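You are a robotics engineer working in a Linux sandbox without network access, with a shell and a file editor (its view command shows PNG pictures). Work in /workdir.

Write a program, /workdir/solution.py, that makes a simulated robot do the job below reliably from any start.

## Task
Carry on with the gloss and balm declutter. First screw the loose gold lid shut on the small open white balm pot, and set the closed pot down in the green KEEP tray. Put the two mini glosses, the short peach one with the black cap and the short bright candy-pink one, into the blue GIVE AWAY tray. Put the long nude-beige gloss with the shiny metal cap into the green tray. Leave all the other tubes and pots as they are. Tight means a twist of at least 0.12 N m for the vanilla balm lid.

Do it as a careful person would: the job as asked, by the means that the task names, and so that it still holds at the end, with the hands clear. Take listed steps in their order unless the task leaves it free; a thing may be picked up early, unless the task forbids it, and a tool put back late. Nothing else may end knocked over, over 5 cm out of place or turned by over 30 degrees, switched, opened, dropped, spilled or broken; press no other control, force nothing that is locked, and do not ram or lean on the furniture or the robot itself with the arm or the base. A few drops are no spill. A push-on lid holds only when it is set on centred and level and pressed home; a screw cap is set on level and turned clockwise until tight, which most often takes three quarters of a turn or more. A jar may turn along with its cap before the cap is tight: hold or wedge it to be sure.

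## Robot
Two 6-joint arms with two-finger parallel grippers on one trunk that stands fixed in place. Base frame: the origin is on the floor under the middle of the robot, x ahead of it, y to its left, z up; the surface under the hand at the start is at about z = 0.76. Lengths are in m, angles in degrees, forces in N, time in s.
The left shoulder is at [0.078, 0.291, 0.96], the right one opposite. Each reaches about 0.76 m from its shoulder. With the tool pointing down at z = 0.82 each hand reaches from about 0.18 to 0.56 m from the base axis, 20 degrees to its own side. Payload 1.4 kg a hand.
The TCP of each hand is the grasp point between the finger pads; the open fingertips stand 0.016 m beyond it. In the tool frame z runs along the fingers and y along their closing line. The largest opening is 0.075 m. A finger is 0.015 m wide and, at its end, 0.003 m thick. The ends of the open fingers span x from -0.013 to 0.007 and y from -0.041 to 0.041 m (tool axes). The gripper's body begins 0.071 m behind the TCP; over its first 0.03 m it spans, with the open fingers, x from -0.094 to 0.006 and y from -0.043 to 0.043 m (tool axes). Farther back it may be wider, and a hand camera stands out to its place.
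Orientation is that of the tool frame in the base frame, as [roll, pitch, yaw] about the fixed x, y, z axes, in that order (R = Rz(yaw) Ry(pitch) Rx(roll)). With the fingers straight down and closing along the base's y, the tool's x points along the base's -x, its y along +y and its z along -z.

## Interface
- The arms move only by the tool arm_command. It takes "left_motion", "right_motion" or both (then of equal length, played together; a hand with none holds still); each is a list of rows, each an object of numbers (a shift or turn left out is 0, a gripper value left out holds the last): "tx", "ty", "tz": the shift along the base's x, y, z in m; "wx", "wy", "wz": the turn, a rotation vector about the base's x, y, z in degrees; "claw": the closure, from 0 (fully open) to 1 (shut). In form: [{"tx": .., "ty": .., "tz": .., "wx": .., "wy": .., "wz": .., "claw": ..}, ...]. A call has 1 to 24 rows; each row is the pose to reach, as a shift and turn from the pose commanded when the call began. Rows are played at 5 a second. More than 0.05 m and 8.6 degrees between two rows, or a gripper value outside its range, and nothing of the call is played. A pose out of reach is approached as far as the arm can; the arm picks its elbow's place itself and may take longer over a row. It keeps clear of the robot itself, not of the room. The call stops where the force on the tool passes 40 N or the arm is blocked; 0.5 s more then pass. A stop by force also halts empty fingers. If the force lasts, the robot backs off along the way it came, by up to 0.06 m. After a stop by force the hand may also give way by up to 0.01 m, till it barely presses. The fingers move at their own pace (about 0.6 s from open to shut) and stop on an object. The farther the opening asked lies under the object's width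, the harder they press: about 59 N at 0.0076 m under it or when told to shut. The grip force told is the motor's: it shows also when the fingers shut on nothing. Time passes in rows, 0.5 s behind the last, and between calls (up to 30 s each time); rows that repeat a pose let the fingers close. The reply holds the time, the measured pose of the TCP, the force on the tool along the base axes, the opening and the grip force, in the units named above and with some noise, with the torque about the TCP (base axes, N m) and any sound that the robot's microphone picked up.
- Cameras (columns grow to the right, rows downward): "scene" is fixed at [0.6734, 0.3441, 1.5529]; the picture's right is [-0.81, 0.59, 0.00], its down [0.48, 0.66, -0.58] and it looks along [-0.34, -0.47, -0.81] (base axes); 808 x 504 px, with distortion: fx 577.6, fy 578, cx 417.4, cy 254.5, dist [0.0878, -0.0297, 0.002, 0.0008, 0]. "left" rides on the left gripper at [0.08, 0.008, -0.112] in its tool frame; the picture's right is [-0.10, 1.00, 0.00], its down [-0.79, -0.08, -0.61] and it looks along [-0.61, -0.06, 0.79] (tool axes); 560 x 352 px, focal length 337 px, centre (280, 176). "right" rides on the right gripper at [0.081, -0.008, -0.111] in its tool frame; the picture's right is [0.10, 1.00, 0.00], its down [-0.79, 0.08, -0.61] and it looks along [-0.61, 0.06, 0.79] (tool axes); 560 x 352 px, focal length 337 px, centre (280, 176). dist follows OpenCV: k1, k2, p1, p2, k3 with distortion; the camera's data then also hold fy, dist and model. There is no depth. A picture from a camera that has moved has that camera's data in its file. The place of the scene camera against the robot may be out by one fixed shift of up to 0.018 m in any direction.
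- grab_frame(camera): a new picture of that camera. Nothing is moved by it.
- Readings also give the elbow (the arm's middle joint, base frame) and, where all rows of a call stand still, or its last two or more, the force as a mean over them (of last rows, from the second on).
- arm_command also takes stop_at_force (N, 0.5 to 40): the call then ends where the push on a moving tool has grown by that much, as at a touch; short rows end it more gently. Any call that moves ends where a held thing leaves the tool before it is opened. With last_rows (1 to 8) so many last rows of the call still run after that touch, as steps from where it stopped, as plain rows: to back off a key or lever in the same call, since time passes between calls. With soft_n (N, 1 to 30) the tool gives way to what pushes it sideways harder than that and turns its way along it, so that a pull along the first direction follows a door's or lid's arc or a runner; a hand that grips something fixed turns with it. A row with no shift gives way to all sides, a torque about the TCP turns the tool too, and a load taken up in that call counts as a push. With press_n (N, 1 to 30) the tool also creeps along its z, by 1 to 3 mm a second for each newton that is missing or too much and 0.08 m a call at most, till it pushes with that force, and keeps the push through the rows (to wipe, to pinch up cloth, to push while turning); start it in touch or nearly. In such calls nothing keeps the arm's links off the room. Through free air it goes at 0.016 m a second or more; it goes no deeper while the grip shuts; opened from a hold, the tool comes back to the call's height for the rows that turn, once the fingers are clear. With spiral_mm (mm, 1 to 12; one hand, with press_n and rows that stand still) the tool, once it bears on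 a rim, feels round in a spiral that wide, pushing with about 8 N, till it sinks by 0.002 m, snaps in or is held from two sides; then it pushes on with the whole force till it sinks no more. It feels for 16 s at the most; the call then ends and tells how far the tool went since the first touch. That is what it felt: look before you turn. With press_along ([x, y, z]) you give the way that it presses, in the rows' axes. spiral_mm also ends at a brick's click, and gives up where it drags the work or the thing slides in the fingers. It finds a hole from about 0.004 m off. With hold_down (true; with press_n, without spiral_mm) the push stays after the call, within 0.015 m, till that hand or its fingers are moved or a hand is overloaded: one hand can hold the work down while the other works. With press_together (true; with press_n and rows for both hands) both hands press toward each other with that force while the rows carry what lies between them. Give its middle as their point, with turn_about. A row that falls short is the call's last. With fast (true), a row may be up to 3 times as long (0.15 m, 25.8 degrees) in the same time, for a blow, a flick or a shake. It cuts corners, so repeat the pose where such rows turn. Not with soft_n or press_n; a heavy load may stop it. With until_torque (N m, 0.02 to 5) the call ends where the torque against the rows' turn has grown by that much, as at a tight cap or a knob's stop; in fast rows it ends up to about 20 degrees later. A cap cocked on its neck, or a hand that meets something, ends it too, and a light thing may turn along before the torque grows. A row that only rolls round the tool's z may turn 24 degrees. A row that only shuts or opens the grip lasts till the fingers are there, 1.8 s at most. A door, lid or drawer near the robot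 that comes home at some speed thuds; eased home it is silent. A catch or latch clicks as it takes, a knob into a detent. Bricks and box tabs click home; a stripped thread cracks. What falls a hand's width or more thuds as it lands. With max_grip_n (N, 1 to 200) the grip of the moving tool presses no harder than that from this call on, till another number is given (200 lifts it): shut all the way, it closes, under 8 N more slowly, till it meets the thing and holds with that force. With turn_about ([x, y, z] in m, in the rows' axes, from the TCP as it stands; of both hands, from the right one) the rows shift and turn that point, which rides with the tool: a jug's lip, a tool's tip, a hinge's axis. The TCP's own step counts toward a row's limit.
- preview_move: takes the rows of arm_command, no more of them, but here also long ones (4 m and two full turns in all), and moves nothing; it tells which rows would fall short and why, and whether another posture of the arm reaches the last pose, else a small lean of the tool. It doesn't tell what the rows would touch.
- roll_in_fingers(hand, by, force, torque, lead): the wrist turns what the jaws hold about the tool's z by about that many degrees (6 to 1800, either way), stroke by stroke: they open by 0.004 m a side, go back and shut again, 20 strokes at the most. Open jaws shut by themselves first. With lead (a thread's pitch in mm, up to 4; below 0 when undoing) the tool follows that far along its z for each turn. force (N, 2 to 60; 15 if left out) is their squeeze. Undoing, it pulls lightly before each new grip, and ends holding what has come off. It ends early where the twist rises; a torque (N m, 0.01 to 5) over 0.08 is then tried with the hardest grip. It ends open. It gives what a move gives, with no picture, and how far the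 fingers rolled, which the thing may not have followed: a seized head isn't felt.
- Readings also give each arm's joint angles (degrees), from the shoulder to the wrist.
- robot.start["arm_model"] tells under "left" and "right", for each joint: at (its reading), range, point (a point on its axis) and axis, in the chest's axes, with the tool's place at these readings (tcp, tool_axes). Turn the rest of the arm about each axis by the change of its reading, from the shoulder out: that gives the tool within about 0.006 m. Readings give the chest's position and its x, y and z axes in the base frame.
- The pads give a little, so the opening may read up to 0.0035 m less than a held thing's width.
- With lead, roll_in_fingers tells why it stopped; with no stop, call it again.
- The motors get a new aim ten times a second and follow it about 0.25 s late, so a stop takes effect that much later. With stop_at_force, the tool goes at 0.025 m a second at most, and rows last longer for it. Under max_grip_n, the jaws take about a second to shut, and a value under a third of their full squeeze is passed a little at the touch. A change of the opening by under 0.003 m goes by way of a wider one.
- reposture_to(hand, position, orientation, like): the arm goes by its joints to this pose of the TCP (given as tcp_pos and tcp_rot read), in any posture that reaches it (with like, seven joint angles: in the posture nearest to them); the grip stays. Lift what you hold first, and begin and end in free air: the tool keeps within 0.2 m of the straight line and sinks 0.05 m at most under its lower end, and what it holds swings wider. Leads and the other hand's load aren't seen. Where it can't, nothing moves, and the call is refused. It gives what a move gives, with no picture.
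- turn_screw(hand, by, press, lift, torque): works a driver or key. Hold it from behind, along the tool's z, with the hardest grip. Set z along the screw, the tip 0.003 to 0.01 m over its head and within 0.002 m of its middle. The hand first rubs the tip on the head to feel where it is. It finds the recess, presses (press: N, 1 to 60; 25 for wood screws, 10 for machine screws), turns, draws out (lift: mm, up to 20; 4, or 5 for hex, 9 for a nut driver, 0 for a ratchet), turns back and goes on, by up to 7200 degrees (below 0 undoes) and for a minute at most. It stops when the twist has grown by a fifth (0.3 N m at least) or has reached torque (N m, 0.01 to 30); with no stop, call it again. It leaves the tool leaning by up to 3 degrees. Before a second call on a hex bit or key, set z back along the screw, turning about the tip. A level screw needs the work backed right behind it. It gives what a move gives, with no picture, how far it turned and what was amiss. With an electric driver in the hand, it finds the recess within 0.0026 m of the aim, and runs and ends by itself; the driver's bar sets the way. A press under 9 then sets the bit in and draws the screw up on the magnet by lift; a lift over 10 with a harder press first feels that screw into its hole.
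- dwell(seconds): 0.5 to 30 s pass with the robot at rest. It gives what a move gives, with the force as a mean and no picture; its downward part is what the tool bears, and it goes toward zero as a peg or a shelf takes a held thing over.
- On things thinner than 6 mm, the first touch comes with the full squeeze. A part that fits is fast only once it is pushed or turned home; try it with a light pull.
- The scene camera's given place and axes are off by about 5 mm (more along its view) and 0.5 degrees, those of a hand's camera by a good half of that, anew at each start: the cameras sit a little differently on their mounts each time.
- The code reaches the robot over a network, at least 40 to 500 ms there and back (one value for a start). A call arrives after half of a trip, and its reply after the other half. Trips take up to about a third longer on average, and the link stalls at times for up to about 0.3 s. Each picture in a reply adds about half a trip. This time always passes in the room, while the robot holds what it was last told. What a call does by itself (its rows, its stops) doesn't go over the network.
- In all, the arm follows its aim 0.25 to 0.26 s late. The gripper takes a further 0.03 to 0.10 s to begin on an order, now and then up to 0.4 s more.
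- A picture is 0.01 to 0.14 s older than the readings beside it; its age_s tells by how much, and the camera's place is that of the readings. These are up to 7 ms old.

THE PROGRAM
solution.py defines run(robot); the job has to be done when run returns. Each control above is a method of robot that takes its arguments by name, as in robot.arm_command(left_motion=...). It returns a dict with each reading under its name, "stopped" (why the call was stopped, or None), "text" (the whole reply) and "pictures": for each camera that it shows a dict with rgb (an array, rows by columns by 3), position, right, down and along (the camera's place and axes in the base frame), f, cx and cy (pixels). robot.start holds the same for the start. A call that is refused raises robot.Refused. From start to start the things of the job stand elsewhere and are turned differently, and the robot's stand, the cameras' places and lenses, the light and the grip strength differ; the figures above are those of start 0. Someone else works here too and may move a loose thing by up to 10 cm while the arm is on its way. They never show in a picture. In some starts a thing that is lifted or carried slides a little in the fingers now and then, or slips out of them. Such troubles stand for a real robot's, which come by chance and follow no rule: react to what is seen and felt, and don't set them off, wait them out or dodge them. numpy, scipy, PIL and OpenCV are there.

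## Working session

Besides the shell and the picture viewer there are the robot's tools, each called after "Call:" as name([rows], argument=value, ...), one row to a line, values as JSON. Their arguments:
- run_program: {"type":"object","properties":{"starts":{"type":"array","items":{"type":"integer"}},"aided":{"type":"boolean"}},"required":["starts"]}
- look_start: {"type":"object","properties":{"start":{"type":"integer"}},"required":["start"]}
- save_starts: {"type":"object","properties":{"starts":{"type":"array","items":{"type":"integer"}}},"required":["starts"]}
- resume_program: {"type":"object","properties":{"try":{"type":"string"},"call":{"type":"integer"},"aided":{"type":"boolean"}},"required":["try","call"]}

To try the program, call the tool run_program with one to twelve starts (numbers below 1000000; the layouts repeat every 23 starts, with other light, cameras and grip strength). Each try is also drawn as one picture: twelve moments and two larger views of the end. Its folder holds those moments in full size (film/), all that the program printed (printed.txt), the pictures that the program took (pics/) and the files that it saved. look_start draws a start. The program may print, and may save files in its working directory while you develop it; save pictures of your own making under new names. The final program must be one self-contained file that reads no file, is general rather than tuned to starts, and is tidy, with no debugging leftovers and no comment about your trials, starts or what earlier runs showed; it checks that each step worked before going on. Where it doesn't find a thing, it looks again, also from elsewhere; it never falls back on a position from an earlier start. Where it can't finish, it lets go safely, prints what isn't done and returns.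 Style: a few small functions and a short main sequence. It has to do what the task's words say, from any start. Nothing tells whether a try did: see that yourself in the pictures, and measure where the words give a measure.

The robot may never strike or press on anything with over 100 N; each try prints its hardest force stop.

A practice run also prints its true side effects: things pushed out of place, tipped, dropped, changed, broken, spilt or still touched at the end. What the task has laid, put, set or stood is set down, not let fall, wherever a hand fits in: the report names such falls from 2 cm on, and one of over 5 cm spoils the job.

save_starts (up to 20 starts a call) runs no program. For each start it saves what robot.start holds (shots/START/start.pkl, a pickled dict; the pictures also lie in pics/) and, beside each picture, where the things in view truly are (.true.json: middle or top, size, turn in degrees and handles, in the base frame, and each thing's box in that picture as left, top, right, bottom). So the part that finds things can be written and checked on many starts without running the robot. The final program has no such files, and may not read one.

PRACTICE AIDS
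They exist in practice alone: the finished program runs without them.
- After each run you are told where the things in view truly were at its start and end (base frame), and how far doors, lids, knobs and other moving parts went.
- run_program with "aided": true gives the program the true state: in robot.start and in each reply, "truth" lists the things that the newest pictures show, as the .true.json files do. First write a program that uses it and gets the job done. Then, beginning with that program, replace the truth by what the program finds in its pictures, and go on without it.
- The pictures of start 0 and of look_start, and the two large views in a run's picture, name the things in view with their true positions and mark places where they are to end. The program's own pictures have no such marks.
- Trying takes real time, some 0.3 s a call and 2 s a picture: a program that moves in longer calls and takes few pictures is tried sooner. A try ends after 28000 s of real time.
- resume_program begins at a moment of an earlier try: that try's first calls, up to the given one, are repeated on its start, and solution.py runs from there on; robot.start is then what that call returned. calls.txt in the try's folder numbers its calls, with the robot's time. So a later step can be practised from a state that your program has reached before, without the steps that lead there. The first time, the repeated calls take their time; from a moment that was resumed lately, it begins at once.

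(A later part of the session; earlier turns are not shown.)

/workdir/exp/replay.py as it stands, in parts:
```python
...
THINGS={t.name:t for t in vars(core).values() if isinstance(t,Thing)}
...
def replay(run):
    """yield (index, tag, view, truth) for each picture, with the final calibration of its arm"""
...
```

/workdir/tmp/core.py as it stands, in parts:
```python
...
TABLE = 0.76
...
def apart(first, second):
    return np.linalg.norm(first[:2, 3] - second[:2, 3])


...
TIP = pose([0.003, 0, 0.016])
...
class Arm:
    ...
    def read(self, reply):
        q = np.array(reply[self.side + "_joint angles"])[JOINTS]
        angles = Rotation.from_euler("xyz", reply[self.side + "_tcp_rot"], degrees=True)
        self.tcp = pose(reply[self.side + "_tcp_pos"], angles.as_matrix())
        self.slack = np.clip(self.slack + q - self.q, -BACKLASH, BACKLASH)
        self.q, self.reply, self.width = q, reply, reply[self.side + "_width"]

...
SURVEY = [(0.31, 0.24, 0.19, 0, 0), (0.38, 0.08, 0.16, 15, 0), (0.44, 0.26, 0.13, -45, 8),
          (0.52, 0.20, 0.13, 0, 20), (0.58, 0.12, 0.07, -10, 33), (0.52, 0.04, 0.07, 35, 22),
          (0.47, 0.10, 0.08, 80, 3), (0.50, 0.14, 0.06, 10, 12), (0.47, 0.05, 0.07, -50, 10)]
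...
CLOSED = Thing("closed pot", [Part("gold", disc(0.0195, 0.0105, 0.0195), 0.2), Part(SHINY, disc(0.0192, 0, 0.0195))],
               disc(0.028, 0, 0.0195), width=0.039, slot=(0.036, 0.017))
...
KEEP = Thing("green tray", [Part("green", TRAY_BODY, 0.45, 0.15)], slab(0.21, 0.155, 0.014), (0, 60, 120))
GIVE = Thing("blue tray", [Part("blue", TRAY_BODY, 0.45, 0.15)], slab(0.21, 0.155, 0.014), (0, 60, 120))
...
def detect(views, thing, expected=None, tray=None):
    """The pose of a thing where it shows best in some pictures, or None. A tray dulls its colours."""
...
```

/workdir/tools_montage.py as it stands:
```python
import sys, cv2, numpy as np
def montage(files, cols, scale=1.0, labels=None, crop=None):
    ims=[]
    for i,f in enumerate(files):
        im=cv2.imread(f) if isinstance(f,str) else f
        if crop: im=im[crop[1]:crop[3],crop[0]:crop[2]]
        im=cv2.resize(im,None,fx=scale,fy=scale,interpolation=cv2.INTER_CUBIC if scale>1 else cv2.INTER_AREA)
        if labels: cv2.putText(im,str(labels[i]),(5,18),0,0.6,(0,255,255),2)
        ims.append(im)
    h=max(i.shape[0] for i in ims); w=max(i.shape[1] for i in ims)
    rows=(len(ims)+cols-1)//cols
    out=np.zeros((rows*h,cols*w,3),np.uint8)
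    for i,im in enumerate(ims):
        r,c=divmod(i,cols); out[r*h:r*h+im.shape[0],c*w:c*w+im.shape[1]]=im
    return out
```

```bash
cd /workdir && cat src/60_lid.py src/70_main.py; cat build.sh; ls exp; cat exp/full.py exp/fault.py
```

```text
# ---------------------------------------------------------------- the lid

STROKE = 110
EASY, FIRM = 22, 37  # N that press the pot to the table, to run the lid down and to tighten it
TIGHT = 0.22  # N m; well over the 0.12 asked for, as the wrist's lag is a rough gauge
SHUT = 0.0112  # the lid's lower edge is higher till it is screwed down


def shows_balm(views):
    """Whether the pot stands open, and it is not just glare on its lid that looks like balm."""
    def votes(thing):
        return sum(resembles(view, thing, pot) for view in views)

    pot = detect(views, POT)
    return pot is not None and 2 * votes(POT) >= votes(CLOSED)


def round_lid(arm, pot, height, yaw):
    return hand(pot[:3, 3] + UP * height, arm.bearing(pot) + yaw, 8)


def lay_lid(desk, arm):
    """Carry the lid over to the pot and let it go just above the neck."""
    def beside(place):
        return end_pose(arm, LID, moved(place, UP * 0.037), grip) @ pose([-0.018, 0, 0])

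    view, expected = desk.inspect(arm, LID), desk.find(POT)
    grip = plan(arm, LID, desk.places[LID], expected, view)[1]
    hold = pick(desk, arm, LID, grip)
    desk.watch(arm, POT, beside, 0.006)
    pot, arm.load = desk.places.pop(POT), None
    if apart(pot, expected) > 0.04:
        raise Setback("the pot has been moved")
    lid = detect([arm.look()], LID, pose((arm.tip() @ hold)[:3, 3]))
    if lid is None or apart(lid, arm.tip() @ hold) > 0.012:
        raise Setback("the lid does not sit well in the fingers")
    goal = moved(arm.tip(), gap(pot, lid)[:3] + UP * 0.0195)
    arm.move(moved(goal, UP * 0.003), step=0.004)
    if not arm.settle(goal):
        raise Setback("the lid does not come over the pot")
    let_go(arm)
    desk.note(CLOSED, pot)
    arm.rise()


def seat_lid(desk, arm):
    """Squeeze lid and pot together from two sides, till the lid is level and centred."""
    desk.watch(arm, CLOSED, lambda place: round_lid(arm, place, 0.03, -45), 0.008)
    widths = [np.inf]
    for yaw in (-45, 45) * 3:
        goal = round_lid(arm, desk.places[CLOSED], 0.005, yaw)
        arm.move(goal, step=0.004)
        arm.settle(goal, 0.002, 0.0015)
        arm.grip(0)
        widths.append(arm.width)
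        arm.grip(0.066)
        if max(widths[-2:]) < LID.width - 0.0004:
            return
    raise Setback("the lid does not settle on the pot")


def lid_height(view, pot):
    """Height of the lid's lower edge over the table."""
    gold, body = (np.cumsum(score, axis=1) for score in (2 * view.share("gold") - view.clear, view.score(SHINY)))

    def loss(x):
        return -sum(covered(sums, view.project(disc(0.0195, low, x[2] + 0.009) + pot[:3, 3] + [*x[:2], 0]))
                    for sums, low in [(gold, x[2]), (body, 0)])

    options = {"initial_simplex": 0.012 * UP + 0.002 * (np.eye(4, 3) - 0.3), "xatol": 5e-5, "fatol": np.inf}
    return minimize(loss, np.zeros(3), method="Nelder-Mead", options=options).x[2]


def stroke(desk, arm, force, spot):
    """Turn the lid clockwise, keeping the pot on its spot; tell the torque and how high the lid stood."""
    expected = desk.places[CLOSED]
    arm.move(round_lid(arm, expected, 0.0155, STROKE / 2), step=0.004)
    view = arm.look()
    pot = detect([view], CLOSED, expected)
    if pot is None or apart(pot, expected) > 0.012:
        raise Setback("the pot is not between the fingers")
    height = lid_height(view, pot)
    if not 0.005 < height < 0.016:
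        raise Setback("the lid does not sit on the pot")
    close_jaws(arm, LID, round_lid(arm, pot, 0.0155, STROKE / 2))
    torque = arm.twist(-STROKE, force, np.clip(gap(spot, pot)[:3], -0.012, 0.012))
    desk.note(CLOSED, pose(arm.tip()[:3, 3]))
    let_go(arm)
    return torque, height


def screw_lid(desk, arm):
    """Run the lid down, then turn it firmly till it stands low and has twice been felt to be tight."""
    spot, force, readings = desk.places[CLOSED], FIRM, []
    for _ in range(3):
        stroke(desk, arm, EASY, spot)
    for _ in range(8):
        try:
            readings.append(stroke(desk, arm, force, spot))
        except Overload:
            set_down(arm, arm.origin)
            force -= 1
            continue
        torques, heights = np.transpose(readings)
        if len(readings) >= 3 and np.sum(torques > TIGHT) >= 2 and np.median(heights[-3:]) < SHUT:
            return arm.rise()
    raise Setback("the lid is not tight yet")


def close_pot(desk):
    """Stand the pot where an arm can press it down, put the lid on and screw it tight."""
    desk.places.pop(CLOSED, None)
    pot = POT if shows_balm(desk.survey()) else CLOSED
    arm = desk.nearest_arm(LID if pot is POT else CLOSED)
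    for _ in range(3):
        if not bring_near(desk, pot, arm, desk.arms) or desk.nearest_arm(pot).distance(desk.places[pot]) < CLOSE_BY + 0.02:
            break
    if pot is POT:
        lay_lid(desk, arm)
    arm = desk.nearest_arm(CLOSED)
    seat_lid(desk, arm)
    screw_lid(desk, arm)
    return True


# ---------------------------------------------------------------- the job

ATTEMPTS = 8
STOWING = [(CLOSED, KEEP), (PEACH, GIVE), (PINK, GIVE), (NUDE, KEEP)]


def recover(desk):
    """Put back what a hand still holds, come clear of the table, and look from another side next."""
    desk.views = []
    for arm in desk.arms:
        arm.habit = {0: 35, 35: -35, -35: 0}[arm.habit]
        arm.rest()
        if arm.origin is not None and arm.width > 0.005:
            with suppress(Setback):
                set_down(arm, arm.origin)
        if not arm.parked:
            with suppress(Setback):
                let_go(arm)
                arm.rise()


def achieve(step, desk, *things):
    """Repeat a step till it finds its work done."""
    for _ in range(ATTEMPTS):
        try:
            if step(desk, *things):
                return True
        except Setback as setback:
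            print("Trying again:", setback)
            recover(desk)
    return False


def run(robot):
    desk = Desk(robot)
    if not achieve(close_pot, desk):
        print("Not done: the lid is not tight on the balm pot.")
    jobs = STOWING if CLOSED in desk.places else STOWING[1:]
    stowed = [job for job in jobs if achieve(stow, desk, *job)]
    for thing, tray in STOWING:
        if (thing, tray) not in stowed or not achieve(stow, desk, thing, tray):
            print(f"Not done: the {thing.name} is not in the {tray.name}.")
    with suppress(Setback):
        desk.take(None)
#!/bin/bash
# usage: build.sh [experiment main]
cd /workdir; cat src/[0-9]*.py > solution.py
cp solution.py tmp/core.py
if [ -n "$1" ]; then cat exp/dev.py "$1" >> solution.py; fi
ba.py
carry.py
data.py
dbg.py
dev.py
e1.py
e10.py
e11.py
e12.py
e2.py
e3.py
e4.py
e5.py
e6.py
e7.py
e8.py
e9.py
ed.py
ev.py
evaldet.py
fault.py
fills.py
fitmodel.py
frow.py
full.py
gauge.py
golds.py
iktest.py
inhand.py
intray.py
intray2.py
kin.py
lagt.py
lagt2.py
lagt3.py
lays.py
lib0.py
lib1.py
lidlib.py
localz.py
mkstate.py
moved.py
redetect.py
replay.py
rooms.py
rough.py
samples.py
samples2.py
settles.py
show.py
slots.py
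strokes.py
trace.py
def rel():
    T=ROBOT.truth
    return (T['vanilla balm pot']['yaw']-T['vanilla balm lid']['yaw'])%360 if T else 0
OUT=[]
_twist=Arm.twist
def twist(self,angle,force,pull):
    z=self.tip()[2,3]-TABLE; r0=rel(); t=_twist(self,angle,force,pull); r=[x for x in ROBOT.log if x[0]=='arm_command'][-2][2]
    OUT.append('r%d T%.2f'%(r0,t) if force>30 else 'r%d'%r0); return t
Arm.twist=twist
_lh=lid_height
def lid_height(v,p):
    h=_lh(v,p); return h
_pick=pick
def pick(desk,arm,thing,grip):
    OUT.append('[%d %s %s %d]'%(ROBOT.n,thing.name.split()[0],arm.side[0],grip[1])); ROBOT.mark('pick',thing=thing.name); return _pick(desk,arm,thing,grip)
_grip=Arm.grip
def grip(self,opening,**o):
    w=self.width; _grip(self,opening,**o)
    if opening==0.066: OUT.append('w%.1f'%(1000*w))
Arm.grip=grip
_recover=recover
def recover(desk):
    OUT.append('[%d !]'%ROBOT.n); _recover(desk)
_run=run
@logged
def run(robot):
    try: _run(robot)
    finally: print(*OUT,'r%d'%rel())
def rel():
    T=ROBOT.truth
    return (T['vanilla balm pot']['yaw']-T['vanilla balm lid']['yaw'])%360 if T else 0
OUT=[]
_twist=Arm.twist
def twist(self,angle,force,pull):
    z=self.tip()[2,3]-TABLE; r0=rel(); t=_twist(self,angle,force,pull); r=[x for x in ROBOT.log if x[0]=='arm_command'][-2][2]
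    OUT.append('r%d T%.2f'%(r0,t) if force>30 else 'r%d'%r0); return t
Arm.twist=twist
_lh=lid_height
def lid_height(v,p):
    h=_lh(v,p); return h
_pick=pick
def pick(desk,arm,thing,grip):
    OUT.append('[%d %s %s %d]'%(ROBOT.n,thing.name.split()[0],arm.side[0],grip[1])); ROBOT.mark('pick',thing=thing.name); return _pick(desk,arm,thing,grip)
_grip=Arm.grip
def grip(self,opening,**o):
    w=self.width; _grip(self,opening,**o)
    if opening==0.066: OUT.append('w%.1f'%(1000*w))
Arm.grip=grip

DROPPED=set(); CUR=[None]
_pick2=pick
def pick(desk,arm,thing,grip):
    CUR[0]=None; h=_pick2(desk,arm,thing,grip); CUR[0]=thing; return h
_send=Arm.send
def send(self,aims,opening=None,**o):
    th=CUR[0]
    if th is None or th in DROPPED or self.origin is None or len(aims)<7 or opening is not None: return _send(self,aims,opening,**o)
    DROPPED.add(th); rng=np.random.default_rng(int(abs(ROBOT.start['left_tcp_pos'][0])*1e4)+len(DROPPED)); k=int(rng.integers(1,len(aims)+1))
    _send(self,aims[:k]); _send(self,[self.aim]*3,min(OPENING,self.width+0.01)); _send(self,[self.aim]*5,0)
    OUT.append('<drop %d/%d>'%(k,len(aims))); self.relax(); raise Setback('slip')
Arm.send=send
_recover=recover
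def recover(desk):
    OUT.append('[%d !]'%ROBOT.n); _recover(desk)
_run=run
@logged
def run(robot):
    try: _run(robot)
    finally: print(*OUT,'r%d'%rel())
```

```bash
cd /workdir && cat exp/dev.py exp/replay.py exp/redetect.py exp/ev.py exp/show.py exp/ed.py exp/trace.py; ls; ls runs 2>/dev/null | tail -5
```

```text
import pickle, time
np.set_printoptions(precision=2, suppress=True, linewidth=200)
class Logged:
    def __init__(s, robot):
        s.r=robot; s.start=robot.start; s.Refused=robot.Refused; s.log=[('start',{},robot.start)]; s.truth={}; s.n=0
        s.keep(robot.start)
    def keep(s,rep):
        for x in rep.get('truth',[]):
            if 'centre' in x: s.truth[x['name']]=x
    def __getattr__(s,name):
        def f(**kw):
            rep=getattr(s.r,name)(**kw); s.n+=1; s.log.append((name,kw,rep)); s.keep(rep); return rep
        return f
    def mark(s,tag,**kw): s.log.append(('mark:'+tag,kw,{}))
    def save(s): pickle.dump(s.log,open('log.pkl','wb'))
def logged(main):
    def run(robot):
        global ROBOT
        ROBOT=r=Logged(robot)
        try: main(r)
        except Exception as e:
            import traceback; print('CRASH',repr(e),[(f.name,f.lineno) for f in traceback.extract_tb(e.__traceback__)])
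        finally: r.save()
    return run
MM=np.array([1000,1000,1000,1,1,1])
_calibrate=calibrate
def calibrate(arm,views):
    _calibrate(arm,views); ROBOT.mark('calib',side=arm.side,error=arm.error)
_note=Desk.note
def note(self,thing,place):
    ROBOT.mark('note',thing=thing.name,place=place); _note(self,thing,place)
Desk.note=note
_look=Arm.look
def look(self):
    ROBOT.mark('look',load=self.load); return _look(self)
Arm.look=look
import pickle,sys,numpy as np,glob,cv2
np.set_printoptions(precision=2,suppress=True,linewidth=220)
sys.path.insert(0,'/workdir/tmp'); sys.path.insert(0,'/workdir')
from core import *
import core
from tools_montage import montage
THINGS={t.name:t for t in vars(core).values() if isinstance(t,Thing)}
def load(run): return pickle.load(open(glob.glob('/workdir/runs/%s/log.pkl'%run)[0],'rb'))
def replay(run):
    """yield (index, tag, view, truth) for each picture, with the final calibration of its arm"""
    log=load(run)
    class R: start=log[0][2]
    arms={s:Arm(R,s) for s in ('left','right')}
    for n,kw,r in log:
        if n=='mark:calib': arms[kw['side']].error=kw['error']
    truth={}; tag={}; out=[]; calls=0; known={}
    for i,(n,kw,r) in enumerate(log):
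        for t in r.get('truth',[]):
            if 'centre' in t: truth[t['name']]=t
        if n=='mark:look': tag=kw
        if n=='mark:note':
            if out: out[-1][1].setdefault('notes',[]).append((kw['thing'],kw['place'],known.get(kw['thing'])))
            known[kw['thing']]=kw['place']
        if not n.startswith(('mark','start')): calls+=1
        if n=='dwell':
            for a in arms.values(): a.read(r)
        if n in('arm_command','reposture_to'):
            for s,a in arms.items():
                if s+'_motion' in kw or kw.get('hand')==s: a.read(r)
        if n=='grab_frame':
            c=kw['camera']
            if c in arms: arms[c].load=tag.get('load')
            out.append((i,dict(tag,camera=c,call=calls),View(r['pictures'][c],arms.get(c)),dict(truth))); tag={}
    return out
def bgr(v): return np.ascontiguousarray(np.uint8(np.clip(v.rgb[...,::-1],0,255)))
def draw(im,v,th,p,col):
    if p is not None and (transform(np.linalg.inv(v.camera)@p,th.halo)[:,2]>0.02).all():
        for _,c,*_ in th.parts: cv2.polylines(im,[cv2.convexHull(np.int32(16*v.project(transform(p,c))))],True,col,1,cv2.LINE_AA,4)
def pic(run,tag,v):
    im=bgr(v); names=[]
    for name,p,before in tag.get('notes',[]):
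        draw(im,v,THINGS[name],before,(0,160,255)); draw(im,v,THINGS[name],p,(0,255,0)); names.append(name.split()[0]+('' if p is not None else '!'))
    cv2.putText(im,'%s #%d %s'%(run,tag['call'],' '.join(names)),(5,340),0,0.6,(0,255,255),2); return cv2.resize(im,(560,352))
# re-run the detector on the tracked looks of some runs and report margins
from replay import *
import os
def margins(v,th,p):
    out=[]
    for part in th.parts:
        w,s,f=(area(v,p,part.corners,im) for im in (None,v.clear,v.share(part.colours))); out+=[f/s,s/w]
    c,k=th.parts[0][:2]
    sp,ar=(area(v,p,th.halo,im)-area(v,p,k,im) for im in (v.share(c),v.clear)); return out+[sp/(ar+1e-6)]
if __name__=='__main__':
  R={}; bad=[]
  for run in sorted(d for d in os.listdir('/workdir/runs') if d.startswith(tuple(sys.argv[1:]))):
    if not os.path.exists('/workdir/runs/%s/log.pkl'%run): continue
    for i,tag,v,T in replay(run):
        if 'notes' not in tag or 'load' not in tag: continue
        name,p,b=tag['notes'][0]; th=THINGS[name]
        if b is None: continue
        q=detect([v],th,b)
        if q is None:
            print(run,tag['call'],name,'FAIL',np.array(margins(v,th,b))); tag['notes']=[(name,q,b)]; bad.append(pic(run,tag,v))
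        else: R.setdefault(name,[]).append(margins(v,th,q))
        for c in('odds','tones'): v.__dict__.pop(c,None)
  for k,L in R.items(): print('%-17s'%k,len(L),'min',np.min(L,0),'p5',np.percentile(L,5,axis=0),'med',np.median(L,0),'max spill %.2f'%np.max(L,0)[-1])
  if bad: cv2.imwrite('/workdir/tmp/m.png',montage(bad[:9],3,1.0))
# ev.py run : compact story of a run (notes with truth)
from replay import *
N={'open pot':'vanilla balm pot','closed pot':'vanilla balm pot','lid':'vanilla balm lid','peach mini gloss':'peach mini lip gloss','pink mini gloss':'pink mini lip gloss','nude gloss':'nude lip gloss','green tray':'keep tray','blue tray':'give away tray'}
run,lo,hi=sys.argv[1],int(sys.argv[2]),int(sys.argv[3]); c=0; T={}
for n,kw,r in load(run):
    if not n.startswith(('mark','start')): c+=1
    for t in r.get('truth',[]):
        if 'centre' in t: T[t['name']]=t
    if lo<=c<=hi and n=='mark:note' and (len(sys.argv)<5 or kw['thing'].startswith(tuple(sys.argv[4:]))):
        t=T[N[kw['thing']]]; print(c,kw['thing'][:6],None if kw['place'] is None else (kw['place'][:3,3]*1000).round().astype(int).tolist(),'true',t['centre'],t['yaw'],'tilt',t['tilt'])
# show.py run:from-to ...   (call numbers; "!" = failed looks only)
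from replay import *
ims=[]
for a in sys.argv[1:]:
    run,_,sel=a.partition(':')
    for i,tag,v,T in replay(run):
        if sel=='!': ok=any(p is None for _,p,_ in tag.get('notes',[]))
        elif sel: lo,hi=map(int,sel.split('-')); ok=lo<=tag['call']<=hi
        else: ok='notes' in tag
        if ok: ims.append(pic(run,tag,v))
ims=ims[:16]; n=len(ims)
cv2.imwrite('/workdir/tmp/m.png',montage(ims,2 if n<=4 else 3 if n<=9 else 4,1.0 if n<=9 else 0.8)); print(n)
def edit(p,*pairs):
    p='/workdir/src/'+p; s=open(p).read()
    for a,b in pairs:
        assert s.count(a)==1,(p,a,s.count(a)); s=s.replace(a,b)
    open(p,'w').write(s)
# trace.py run from to : tip pose (mm, deg), width, force for each call
from replay import *
def trace(run,lo,hi):
    log=load(run)
    class R: start=log[0][2]
    arms={s:Arm(R,s) for s in ('left','right')}
    for n,kw,r in log:
        if n=='mark:calib': arms[kw['side']].error=kw['error']
    c=0;a=None
    for n,kw,r in log:
        if not n.startswith(('mark','start')): c+=1
        T={t['name']:t for t in r.get('truth',[]) if 'centre' in t}
        if n=='arm_command': a=arms['left' if 'left_motion' in kw else 'right']
        if n in('arm_command','dwell','reposture_to') and a: a.read(r)
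        if not lo<=c<=hi: continue
        if n.startswith('mark'):
            if n=='mark:note': print('     note',kw['thing'],None if kw['place'] is None else ((kw['place'][:3,3]-UP*TABLE)*1000).round(1).tolist())
        elif n=='grab_frame': print(c,'PIC',kw['camera'],[(k.replace(' lip gloss','').replace('vanilla balm ',''),T[k]['centre'],T[k]['yaw'],T[k]['tilt']) for k in T if any(w in k for w in WORDS) and 'wand' not in k])
        elif n!='start': print(c,a.side[0],n[:5],len(kw.get(a.side+'_motion',[])),((a.posture(a.tip())-[0,0,TABLE,0,0,0])*[1000,1000,1000,1,1,1]).round(1).tolist(),'el%.0f w%.1f'%(a.q[2],1000*a.width),r[a.side+'_force'],r['stopped'] or '',*[l for l in r['text'].split('\n') if not l.startswith(('left','right','time','chest','stopped'))])
WORDS=sys.argv[4].split(',') if len(sys.argv)>4 else ['vanilla']
if __name__=='__main__': trace(sys.argv[1],int(sys.argv[2]),int(sys.argv[3]))
build.sh
exp
pics
runs
shots
solution.py
src
start0
tmp
tools_montage.py
040_start67
041_start70
041_start72
041_start75
041_start77
```

View /workdir/start0/pics/000_scene.png

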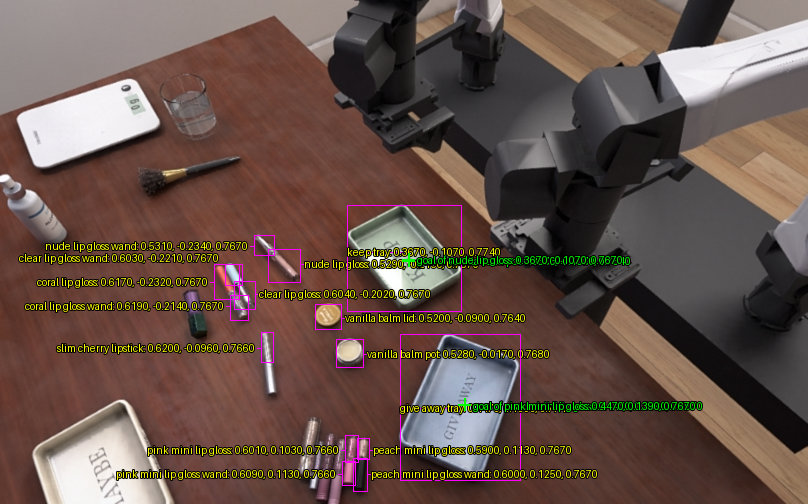

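```bash
cd /workdir && ./build.sh && cat > exp/votes.py <<'EOF'
# per survey: per-view detections, clustered; true vs false support
from replay import *
import os
N={'open pot':'vanilla balm pot','closed pot':'vanilla balm pot','lid':'vanilla balm lid','peach mini gloss':'peach mini lip gloss','pink mini gloss':'pink mini lip gloss','nude gloss':'nude lip gloss','green tray':'keep tray','blue tray':'give away tray'}
def surveys(run):
    cur=[]
    for i,tag,v,T in replay(run):
        if tag['camera']=='scene': continue
        k=len(cur); side='left' if k<9 else 'right'; x,y,z,*_=SURVEY[k%9]
        tip=(v.tool@TIP)[:3,3]
        def at(k,side):
            x,y,z,*_=SURVEY[k%9]; return tag['camera']==side and np.linalg.norm(tip-[x,y*(1 if side=='left' else -1),TABLE+z])<0.05
        if at(k,side): cur.append(v)
        else: cur=[v] if at(0,'left') else []
        if len(cur)==18: yield tag['call'],cur,T; cur=[]
def truthxy(T,name):
    c=np.array(T[N[name]]['centre'][:2])
    w=N[name]+' wand'
    return c
if __name__=='__main__':
  for run in sorted(d for d in os.listdir('/workdir/runs') if d.startswith(tuple(sys.argv[1:]))):
    for call,views,T in surveys(run):
        out=[]
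        for name,th in THINGS.items():
            if N[name] not in T: continue
            c=truthxy(T,name); found=[p for p in (detect([v],th) for v in views) if p is not None]
            good=[p for p in found if np.linalg.norm(p[:2,3]-c)<0.03]; bad=[p for p in found if np.linalg.norm(p[:2,3]-c)>=0.03]
            fb=max([sum(apart(p,q)<0.015 for q in bad) for p in bad],default=0)
            out.append('%s %d/%d'%(name.split()[0],len(good),fb))
        print(run,call,' '.join(out),flush=True)
EOF
cd exp && time python3 votes.py 041
```

```text
041_start70 56 lid 10/0 open 13/0 closed 0/8 peach 6/0 pink 9/0 nude 5/0 green 8/1 blue 6/0
041_start70 143 lid 9/0 open 1/1 closed 0/8 peach 6/0 pink 10/0 nude 5/0 green 8/0 blue 6/0
041_start70 213 lid 9/0 open 0/1 closed 0/8 peach 6/0 pink 10/0 nude 4/0 green 8/0 blue 5/1
041_start70 279 lid 10/0 open 1/1 closed 0/8 peach 6/0 pink 10/0 nude 5/0 green 8/0 blue 6/0
041_start70 346 lid 9/0 open 1/0 closed 0/8 peach 6/0 pink 10/0 nude 5/0 green 8/0 blue 6/0
041_start70 415 lid 10/0 open 1/1 closed 0/8 peach 6/0 pink 9/1 nude 5/0 green 8/0 blue 5/1
041_start70 483 lid 10/0 open 1/1 closed 0/8 peach 6/0 pink 9/1 nude 5/0 green 8/0 blue 5/0
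041_start70 553 lid 10/0 open 1/1 closed 0/8 peach 7/0 pink 9/1 nude 5/0 green 8/0 blue 6/0
041_start70 622 lid 10/0 open 1/1 closed 0/8 peach 7/0 pink 10/0 nude 5/0 green 8/0 blue 6/0
Still running in the background as job /tmp/bash_jobs.1000/b3bafc41d2b4 (pid 3034).
```

```bash
cat /tmp/bash_jobs.1000/b3bafc41d2b4/stdout /tmp/bash_jobs.1000/b3bafc41d2b4/stderr; ls /tmp/bash_jobs.1000/b3bafc41d2b4/; ps aux | grep -c votes.py; ps aux --sort=-%cpu | head -5; free -m
```

```text
041_start70 56 lid 10/0 open 13/0 closed 0/8 peach 6/0 pink 9/0 nude 5/0 green 8/1 blue 6/0
041_start70 143 lid 9/0 open 1/1 closed 0/8 peach 6/0 pink 10/0 nude 5/0 green 8/0 blue 6/0
041_start70 213 lid 9/0 open 0/1 closed 0/8 peach 6/0 pink 10/0 nude 4/0 green 8/0 blue 5/1
041_start70 279 lid 10/0 open 1/1 closed 0/8 peach 6/0 pink 10/0 nude 5/0 green 8/0 blue 6/0
041_start70 346 lid 9/0 open 1/0 closed 0/8 peach 6/0 pink 10/0 nude 5/0 green 8/0 blue 6/0
041_start70 415 lid 10/0 open 1/1 closed 0/8 peach 6/0 pink 9/1 nude 5/0 green 8/0 blue 5/1
041_start70 483 lid 10/0 open 1/1 closed 0/8 peach 6/0 pink 9/1 nude 5/0 green 8/0 blue 5/0
041_start70 553 lid 10/0 open 1/1 closed 0/8 peach 7/0 pink 9/1 nude 5/0 green 8/0 blue 6/0
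041_start70 622 lid 10/0 open 1/1 closed 0/8 peach 7/0 pink 10/0 nude 5/0 green 8/0 blue 6/0
pid
stderr
stdout
waiter
2
USER       PID %CPU %MEM    VSZ   RSS TTY      STAT START   TIME COMMAND
agent     3074 23.0  0.0   7112  2276 ?        R    15:12   0:00 ps aux --sort=-%cpu
root        48  7.3  0.0      0     0 ?        R    12:10  13:28 [kswapd0]
root      3056  3.6  0.0      0     0 ?        I<   15:10   0:04 [kworker/1:2H-kblockd]
               total        used        free      shared  buff/cache   available
Mem:            3987        3904          82          13          32          82
Swap:              0           0           0
```

```bash
kill -9 3040; sleep 2; cd /workdir/exp && python3 - <<'EOF'
s=open('votes.py').read()
s=s.replace("        if len(cur)==18: yield tag['call'],cur,T; cur=[]","""        if len(cur)==18:
            yield tag['call'],cur,T
            for v in cur:
                for c in('odds','tones','clear'): v.__dict__.pop(c,None)
            cur=[]""")
s=s.replace("    for call,views,T in surveys(run):\n","    for k,(call,views,T) in enumerate(surveys(run)):\n        if k%int(os.environ.get('EVERY',1)): continue\n")
open('votes.py','w').write(s)
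EOF
time EVERY=3 timeout 500 python3 votes.py 041_start72 041_start75 041_start77; free -m
```

```text
041_start72 58 lid 9/0 open 6/0 closed 0/8 peach 8/0 pink 10/0 nude 5/0 green 3/0 blue 7/0
041_start72 389 lid 1/0 open 2/1 closed 0/0 peach 6/0 pink 10/0 nude 5/0 green 2/1 blue 8/1
041_start72 784 lid 1/0 open 0/0 closed 1/0 peach 7/0 pink 10/0 nude 5/0 green 1/1 blue 7/1
041_start72 1130 lid 1/0 open 0/1 closed 1/0 peach 0/0 pink 3/0 nude 5/0 green 2/1 blue 8/1
041_start75 58 lid 13/0 open 7/0 closed 0/12 peach 4/0 pink 5/1 nude 6/1 green 8/0 blue 1/0
041_start75 328 lid 12/0 open 5/0 closed 0/11 peach 4/0 pink 5/0 nude 6/0 green 9/0 blue 2/0
041_start75 826 lid 4/1 open 0/1 closed 4/0 peach 1/0 pink 6/0 nude 6/1 green 9/0 blue 1/1
041_start77 56 lid 13/0 open 8/1 closed 0/13 peach 5/0 pink 5/0 nude 6/0 green 1/7 blue 3/2
041_start77 352 lid 6/0 open 2/0 closed 0/5 peach 5/0 pink 6/0 nude 7/0 green 8/0 blue 2/1
041_start77 815 lid 7/0 open 0/0 closed 7/0 peach 5/0 pink 6/0 nude 6/1 green 8/0 blue 2/1
041_start77 1080 lid 7/0 open 0/0 closed 7/0 peach 0/0 pink 2/0 nude 6/1 green 8/0 blue 1/1
041_start77 1284 lid 7/0 open 0/0 closed 7/0 peach 0/0 pink 1/0 nude 6/1 green 8/0 blue 2/2
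041_start77 1490 lid 7/0 open 0/0 closed 7/0 peach 0/0 pink 2/0 nude 6/1 green 8/0 blue 1/1
               total        used        free      shared  buff/cache   available
Mem:            3987         342        3109          13         752        3644
Swap:              0           0           0
real	1m26.232s
user	1m23.445s
sys	0m2.098s
```

```bash
cd /workdir/exp && ls ../runs | awk -F_ '{print $1}' | uniq -c | tail -14; python3 - <<'EOF'
s=open('votes.py').read()
s=s.replace("            out.append('%s %d/%d'%(name.split()[0],len(good),fb))","""            out.append('%s %d/%d'%(name.split()[0],len(good),fb))
            if bad and th not in (CLOSED,KEEP,GIVE): out.append(str([tuple((p[:2,3]*100).round().astype(int).tolist()) for p in bad][:3]).replace(' ',''))""")
open('votes.py','w').write(s)
EOF
ls ../runs | tail -45 | tr '\n' ' '
```

```text
      6 028
      2 029
      3 030
      1 031
      2 032
      2 033
      2 034
      3 035
      1 036
      3 037
      6 038
      6 039
      8 040
      4 041
028_start6 028_start7 029_start10 029_start13 030_start13 030_start16 030_start5 031_start13 032_start13 032_start16 033_start13 033_start16 034_start13 034_start16 035_start13 035_start5 035_start7 036_start7 037_start12 037_start13 037_start14 038_start15 038_start19 038_start20 038_start22 038_start23 038_start26 039_start15 039_start19 039_start27 039_start29 039_start31 039_start33 040_start48 040_start53 040_start55 040_start57 040_start62 040_start63 040_start64 040_start67 041_start70 041_start72 041_start75 041_start77 
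```

```bash
cd /workdir/exp && (EVERY=100 timeout 560 python3 votes.py 037 038 039 028 > ../tmp/v1.txt & EVERY=100 timeout 560 python3 votes.py 040 029 030 027 026 > ../tmp/v2.txt; wait); cat ../tmp/v1.txt ../tmp/v2.txt
```

```text
028_start1 57 lid 9/0 open 13/1 [(63,8)] closed 0/8 peach 6/0 pink 9/0 nude 5/0 green 1/6 blue 7/1Traceback (most recent call last):
  File "/workdir/exp/votes.py", line 26, in <module>
    for k,(call,views,T) in enumerate(surveys(run)):
                            ~~~~~~~~~^^^^^^^^^^^^^^
  File "/workdir/exp/votes.py", line 7, in surveys
    for i,tag,v,T in replay(run):
                     ~~~~~~^^^^^
  File "/workdir/exp/replay.py", line 11, in replay
    log=load(run)
  File "/workdir/exp/replay.py", line 8, in load
    def load(run): return pickle.load(open(glob.glob('/workdir/runs/%s/log.pkl'%run)[0],'rb'))
                                           ~~~~~~~~~~~~~~~~~~~~~~~~~~~~~~~~~~~~~~~~~^^^
IndexError: list index out of range
Traceback (most recent call last):
  File "/workdir/exp/votes.py", line 26, in <module>
    for k,(call,views,T) in enumerate(surveys(run)):
                            ~~~~~~~~~^^^^^^^^^^^^^^
  File "/workdir/exp/votes.py", line 7, in surveys
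    for i,tag,v,T in replay(run):
                     ~~~~~~^^^^^
  File "/workdir/exp/replay.py", line 11, in replay
    log=load(run)
  File "/workdir/exp/replay.py", line 8, in load
    def load(run): return pickle.load(open(glob.glob('/workdir/runs/%s/log.pkl'%run)[0],'rb'))
                                           ~~~~~~~~~~~~~~~~~~~~~~~~~~~~~~~~~~~~~~~~~^^^
IndexError: list index out of range
```

```bash
cd /workdir/exp && ls ../runs/*/log.pkl | awk -F/ '{print $3}' | tr '\n' ' '; df -h /workdir | tail -1; sed -i "s/if d.startswith(tuple(sys.argv\[1:\]))):/if d.startswith(tuple(sys.argv[1:])) and os.path.exists('..\/runs\/%s\/log.pkl'%d)):/" votes.py;  (EVERY=100 timeout 560 python3 votes.py 037 038 039 028 > ../tmp/v1.txt & EVERY=100 timeout 560 python3 votes.py 040 029 030 027 026 > ../tmp/v2.txt; wait); cat ../tmp/v1.txt ../tmp/v2.txt
```

```text
003_start0 004_start0 004_start10 005_start0 006_start13 006_start3 007_start13 008_start13 009_start3 010_start3 011_start3 012_start3 013_start3 014_start17 014_start18 014_start2 014_start5 014_start7 014_start9 015_start18 015_start7 016_start1 016_start11 016_start16 016_start25 016_start4 016_start41 016_start6 016_start8 017_start2 017_start4 018_start13 018_start16 018_start3 019_start13 019_start16 019_start3 019_start9 020_start13 020_start16 020_start3 021_start4 022_start13 022_start9 023_start13 023_start16 024_start13 024_start16 025_start13 027_start16 028_start1 028_start5 029_start10 029_start13 030_start13 030_start16 030_start5 031_start13 033_start13 035_start13 035_start5 035_start7 036_start7 037_start12 037_start13 037_start14 038_start15 038_start19 038_start20 038_start22 038_start23 038_start26 039_start15 039_start19 039_start27 039_start29 039_start31 039_start33 040_start48 040_start53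 040_start55 040_start57 040_start62 040_start63 040_start64 040_start67 041_start70 041_start72 041_start75 041_start77 /dev/vda        252G  5.3G   76G   7% /
028_start1 57 lid 9/0 open 13/1 [(63,8)] closed 0/8 peach 6/0 pink 9/0 nude 5/0 green 1/6 blue 7/1
028_start5 58 lid 8/0 open 9/1 [(62,6)] closed 0/8 peach 7/0 pink 8/0 nude 4/1 [(40,-44)] green 2/0 blue 8/0
037_start12 57 lid 13/0 open 8/0 closed 0/11 peach 5/0 pink 6/0 nude 6/0 green 5/0 blue 6/0
037_start13 58 lid 13/0 open 5/0 closed 0/8 peach 4/0 pink 6/0 nude 4/2 [(52,-19),(51,-19)] green 7/1 blue 2/1
037_start14 56 lid 12/0 open 6/1 [(64,10),(62,-15)] closed 0/8 peach 4/0 pink 7/0 nude 3/2 [(31,-32),(53,-20),(53,-20)] green 4/0 blue 4/1
038_start15 58 lid 8/0 open 5/0 closed 0/8 peach 6/0 pink 10/0 nude 5/0 green 6/1 blue 8/0
038_start19 58 lid 13/0 open 3/1 [(46,5),(19,-20),(66,12)] closed 0/9 peach 4/0 pink 7/0 nude 6/0 green 6/0 blue 6/1
038_start20 59 lid 13/0 open 10/0 closed 0/10 peach 4/0 pink 5/1 [(60,18)] nude 5/0 green 7/0 blue 6/0
038_start22 59 lid 6/2 [(79,1),(79,2)] open 6/1 [(60,-8),(61,7),(59,-20)] closed 0/5 peach 7/1 [(57,12)] pink 10/0 nude 1/2 [(50,-24),(50,-24)] green 4/0 blue 6/0
038_start23 56 lid 10/0 open 15/0 closed 0/9 peach 8/0 pink 10/0 nude 4/0 green 7/1 blue 8/0
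038_start26 59 lid 10/0 open 6/1 [(56,34)] closed 0/8 peach 6/0 pink 10/0 nude 5/0 green 3/0 blue 7/0
039_start15 56 lid 8/0 open 5/0 closed 0/7 peach 6/0 pink 10/0 nude 5/0 green 5/1 blue 8/0
039_start19 58 lid 13/0 open 5/0 closed 0/11 peach 4/0 pink 7/0 nude 6/0 green 0/4 blue 7/0
039_start27 58 lid 13/0 open 5/1 [(64,18)] closed 0/7 peach 0/5 [(62,22),(62,22),(62,22)] pink 2/4 [(63,21),(63,21),(63,21)] nude 6/1 [(35,10)] green 4/1 blue 7/0
039_start29 57 lid 14/0 open 6/1 [(63,-11)] closed 0/13 peach 5/0 pink 6/0 nude 6/1 [(61,23),(44,-23)] green 8/0 blue 1/1
039_start31 57 lid 13/0 open 8/0 closed 0/13 peach 5/0 pink 6/0 nude 6/0 green 8/1 blue 2/2
039_start33 58 lid 4/2 [(78,5),(78,6)] open 7/2 [(42,4),(42,4)] closed 0/4 peach 5/0 pink 7/0 nude 3/0 green 2/0 blue 7/1
027_start16 60 lid 15/0 open 9/1 [(60,-10)] closed 0/10 peach 5/0 pink 6/0 nude 6/0 green 7/1 blue 2/0
029_start10 57 lid 4/1 [(77,5)] open 5/1 [(59,12)] closed 0/4 peach 5/0 pink 7/0 nude 5/0 green 2/0 blue 7/1
029_start13 57 lid 13/0 open 3/1 [(60,-15)] closed 0/8 peach 4/0 pink 7/0 nude 4/2 [(52,-19),(51,-19)] green 7/1 blue 2/0
030_start13 57 lid 13/0 open 4/1 [(60,-15)] closed 0/8 peach 4/0 pink 7/0 nude 4/2 [(52,-19),(52,-19)] green 7/1 blue 2/0
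030_start16 58 lid 15/0 open 8/0 closed 0/10 peach 6/1 [(75,-53)] pink 6/0 nude 6/1 [(61,23)] green 7/1 blue 2/0
030_start5 56 lid 9/0 open 9/1 [(63,6)] closed 0/7 peach 6/0 pink 9/0 nude 4/1 [(40,-44)] green 2/0 blue 2/4
040_start48 58 lid 11/0 open 15/0 closed 0/7 peach 5/0 pink 6/0 nude 3/0 green 6/1 blue 5/1
040_start53 59 lid 12/0 open 7/1 [(63,-14)] closed 0/7 peach 4/0 pink 7/0 nude 4/0 green 0/4 blue 3/0
040_start55 58 lid 7/0 open 6/1 [(64,2)] closed 0/6 peach 12/0 pink 12/0 nude 2/0 green 3/1 blue 7/0
040_start57 57 lid 12/0 open 10/0 closed 0/8 peach 1/3 [(61,18),(62,19),(61,19)] pink 5/3 [(63,17),(63,18),(63,17)] nude 5/0 green 3/1 blue 7/0
040_start62 59 lid 14/0 open 10/1 [(61,-8)] closed 0/10 peach 6/0 pink 6/0 nude 7/0 green 8/0 blue 2/0
040_start63 58 lid 4/0 open 6/1 [(55,-15)] closed 0/4 peach 6/0 pink 7/0 nude 5/1 [(48,-20)] green 2/1 blue 6/1
040_start64 59 lid 9/0 open 8/1 [(63,-14)] closed 0/7 peach 3/0 pink 4/1 [(62,18)] nude 6/0 green 6/1 blue 7/0
040_start67 57 lid 13/0 open 7/1 [(62,-14)] closed 0/10 peach 4/0 pink 7/0 nude 6/0 green 8/1 blue 6/1
```

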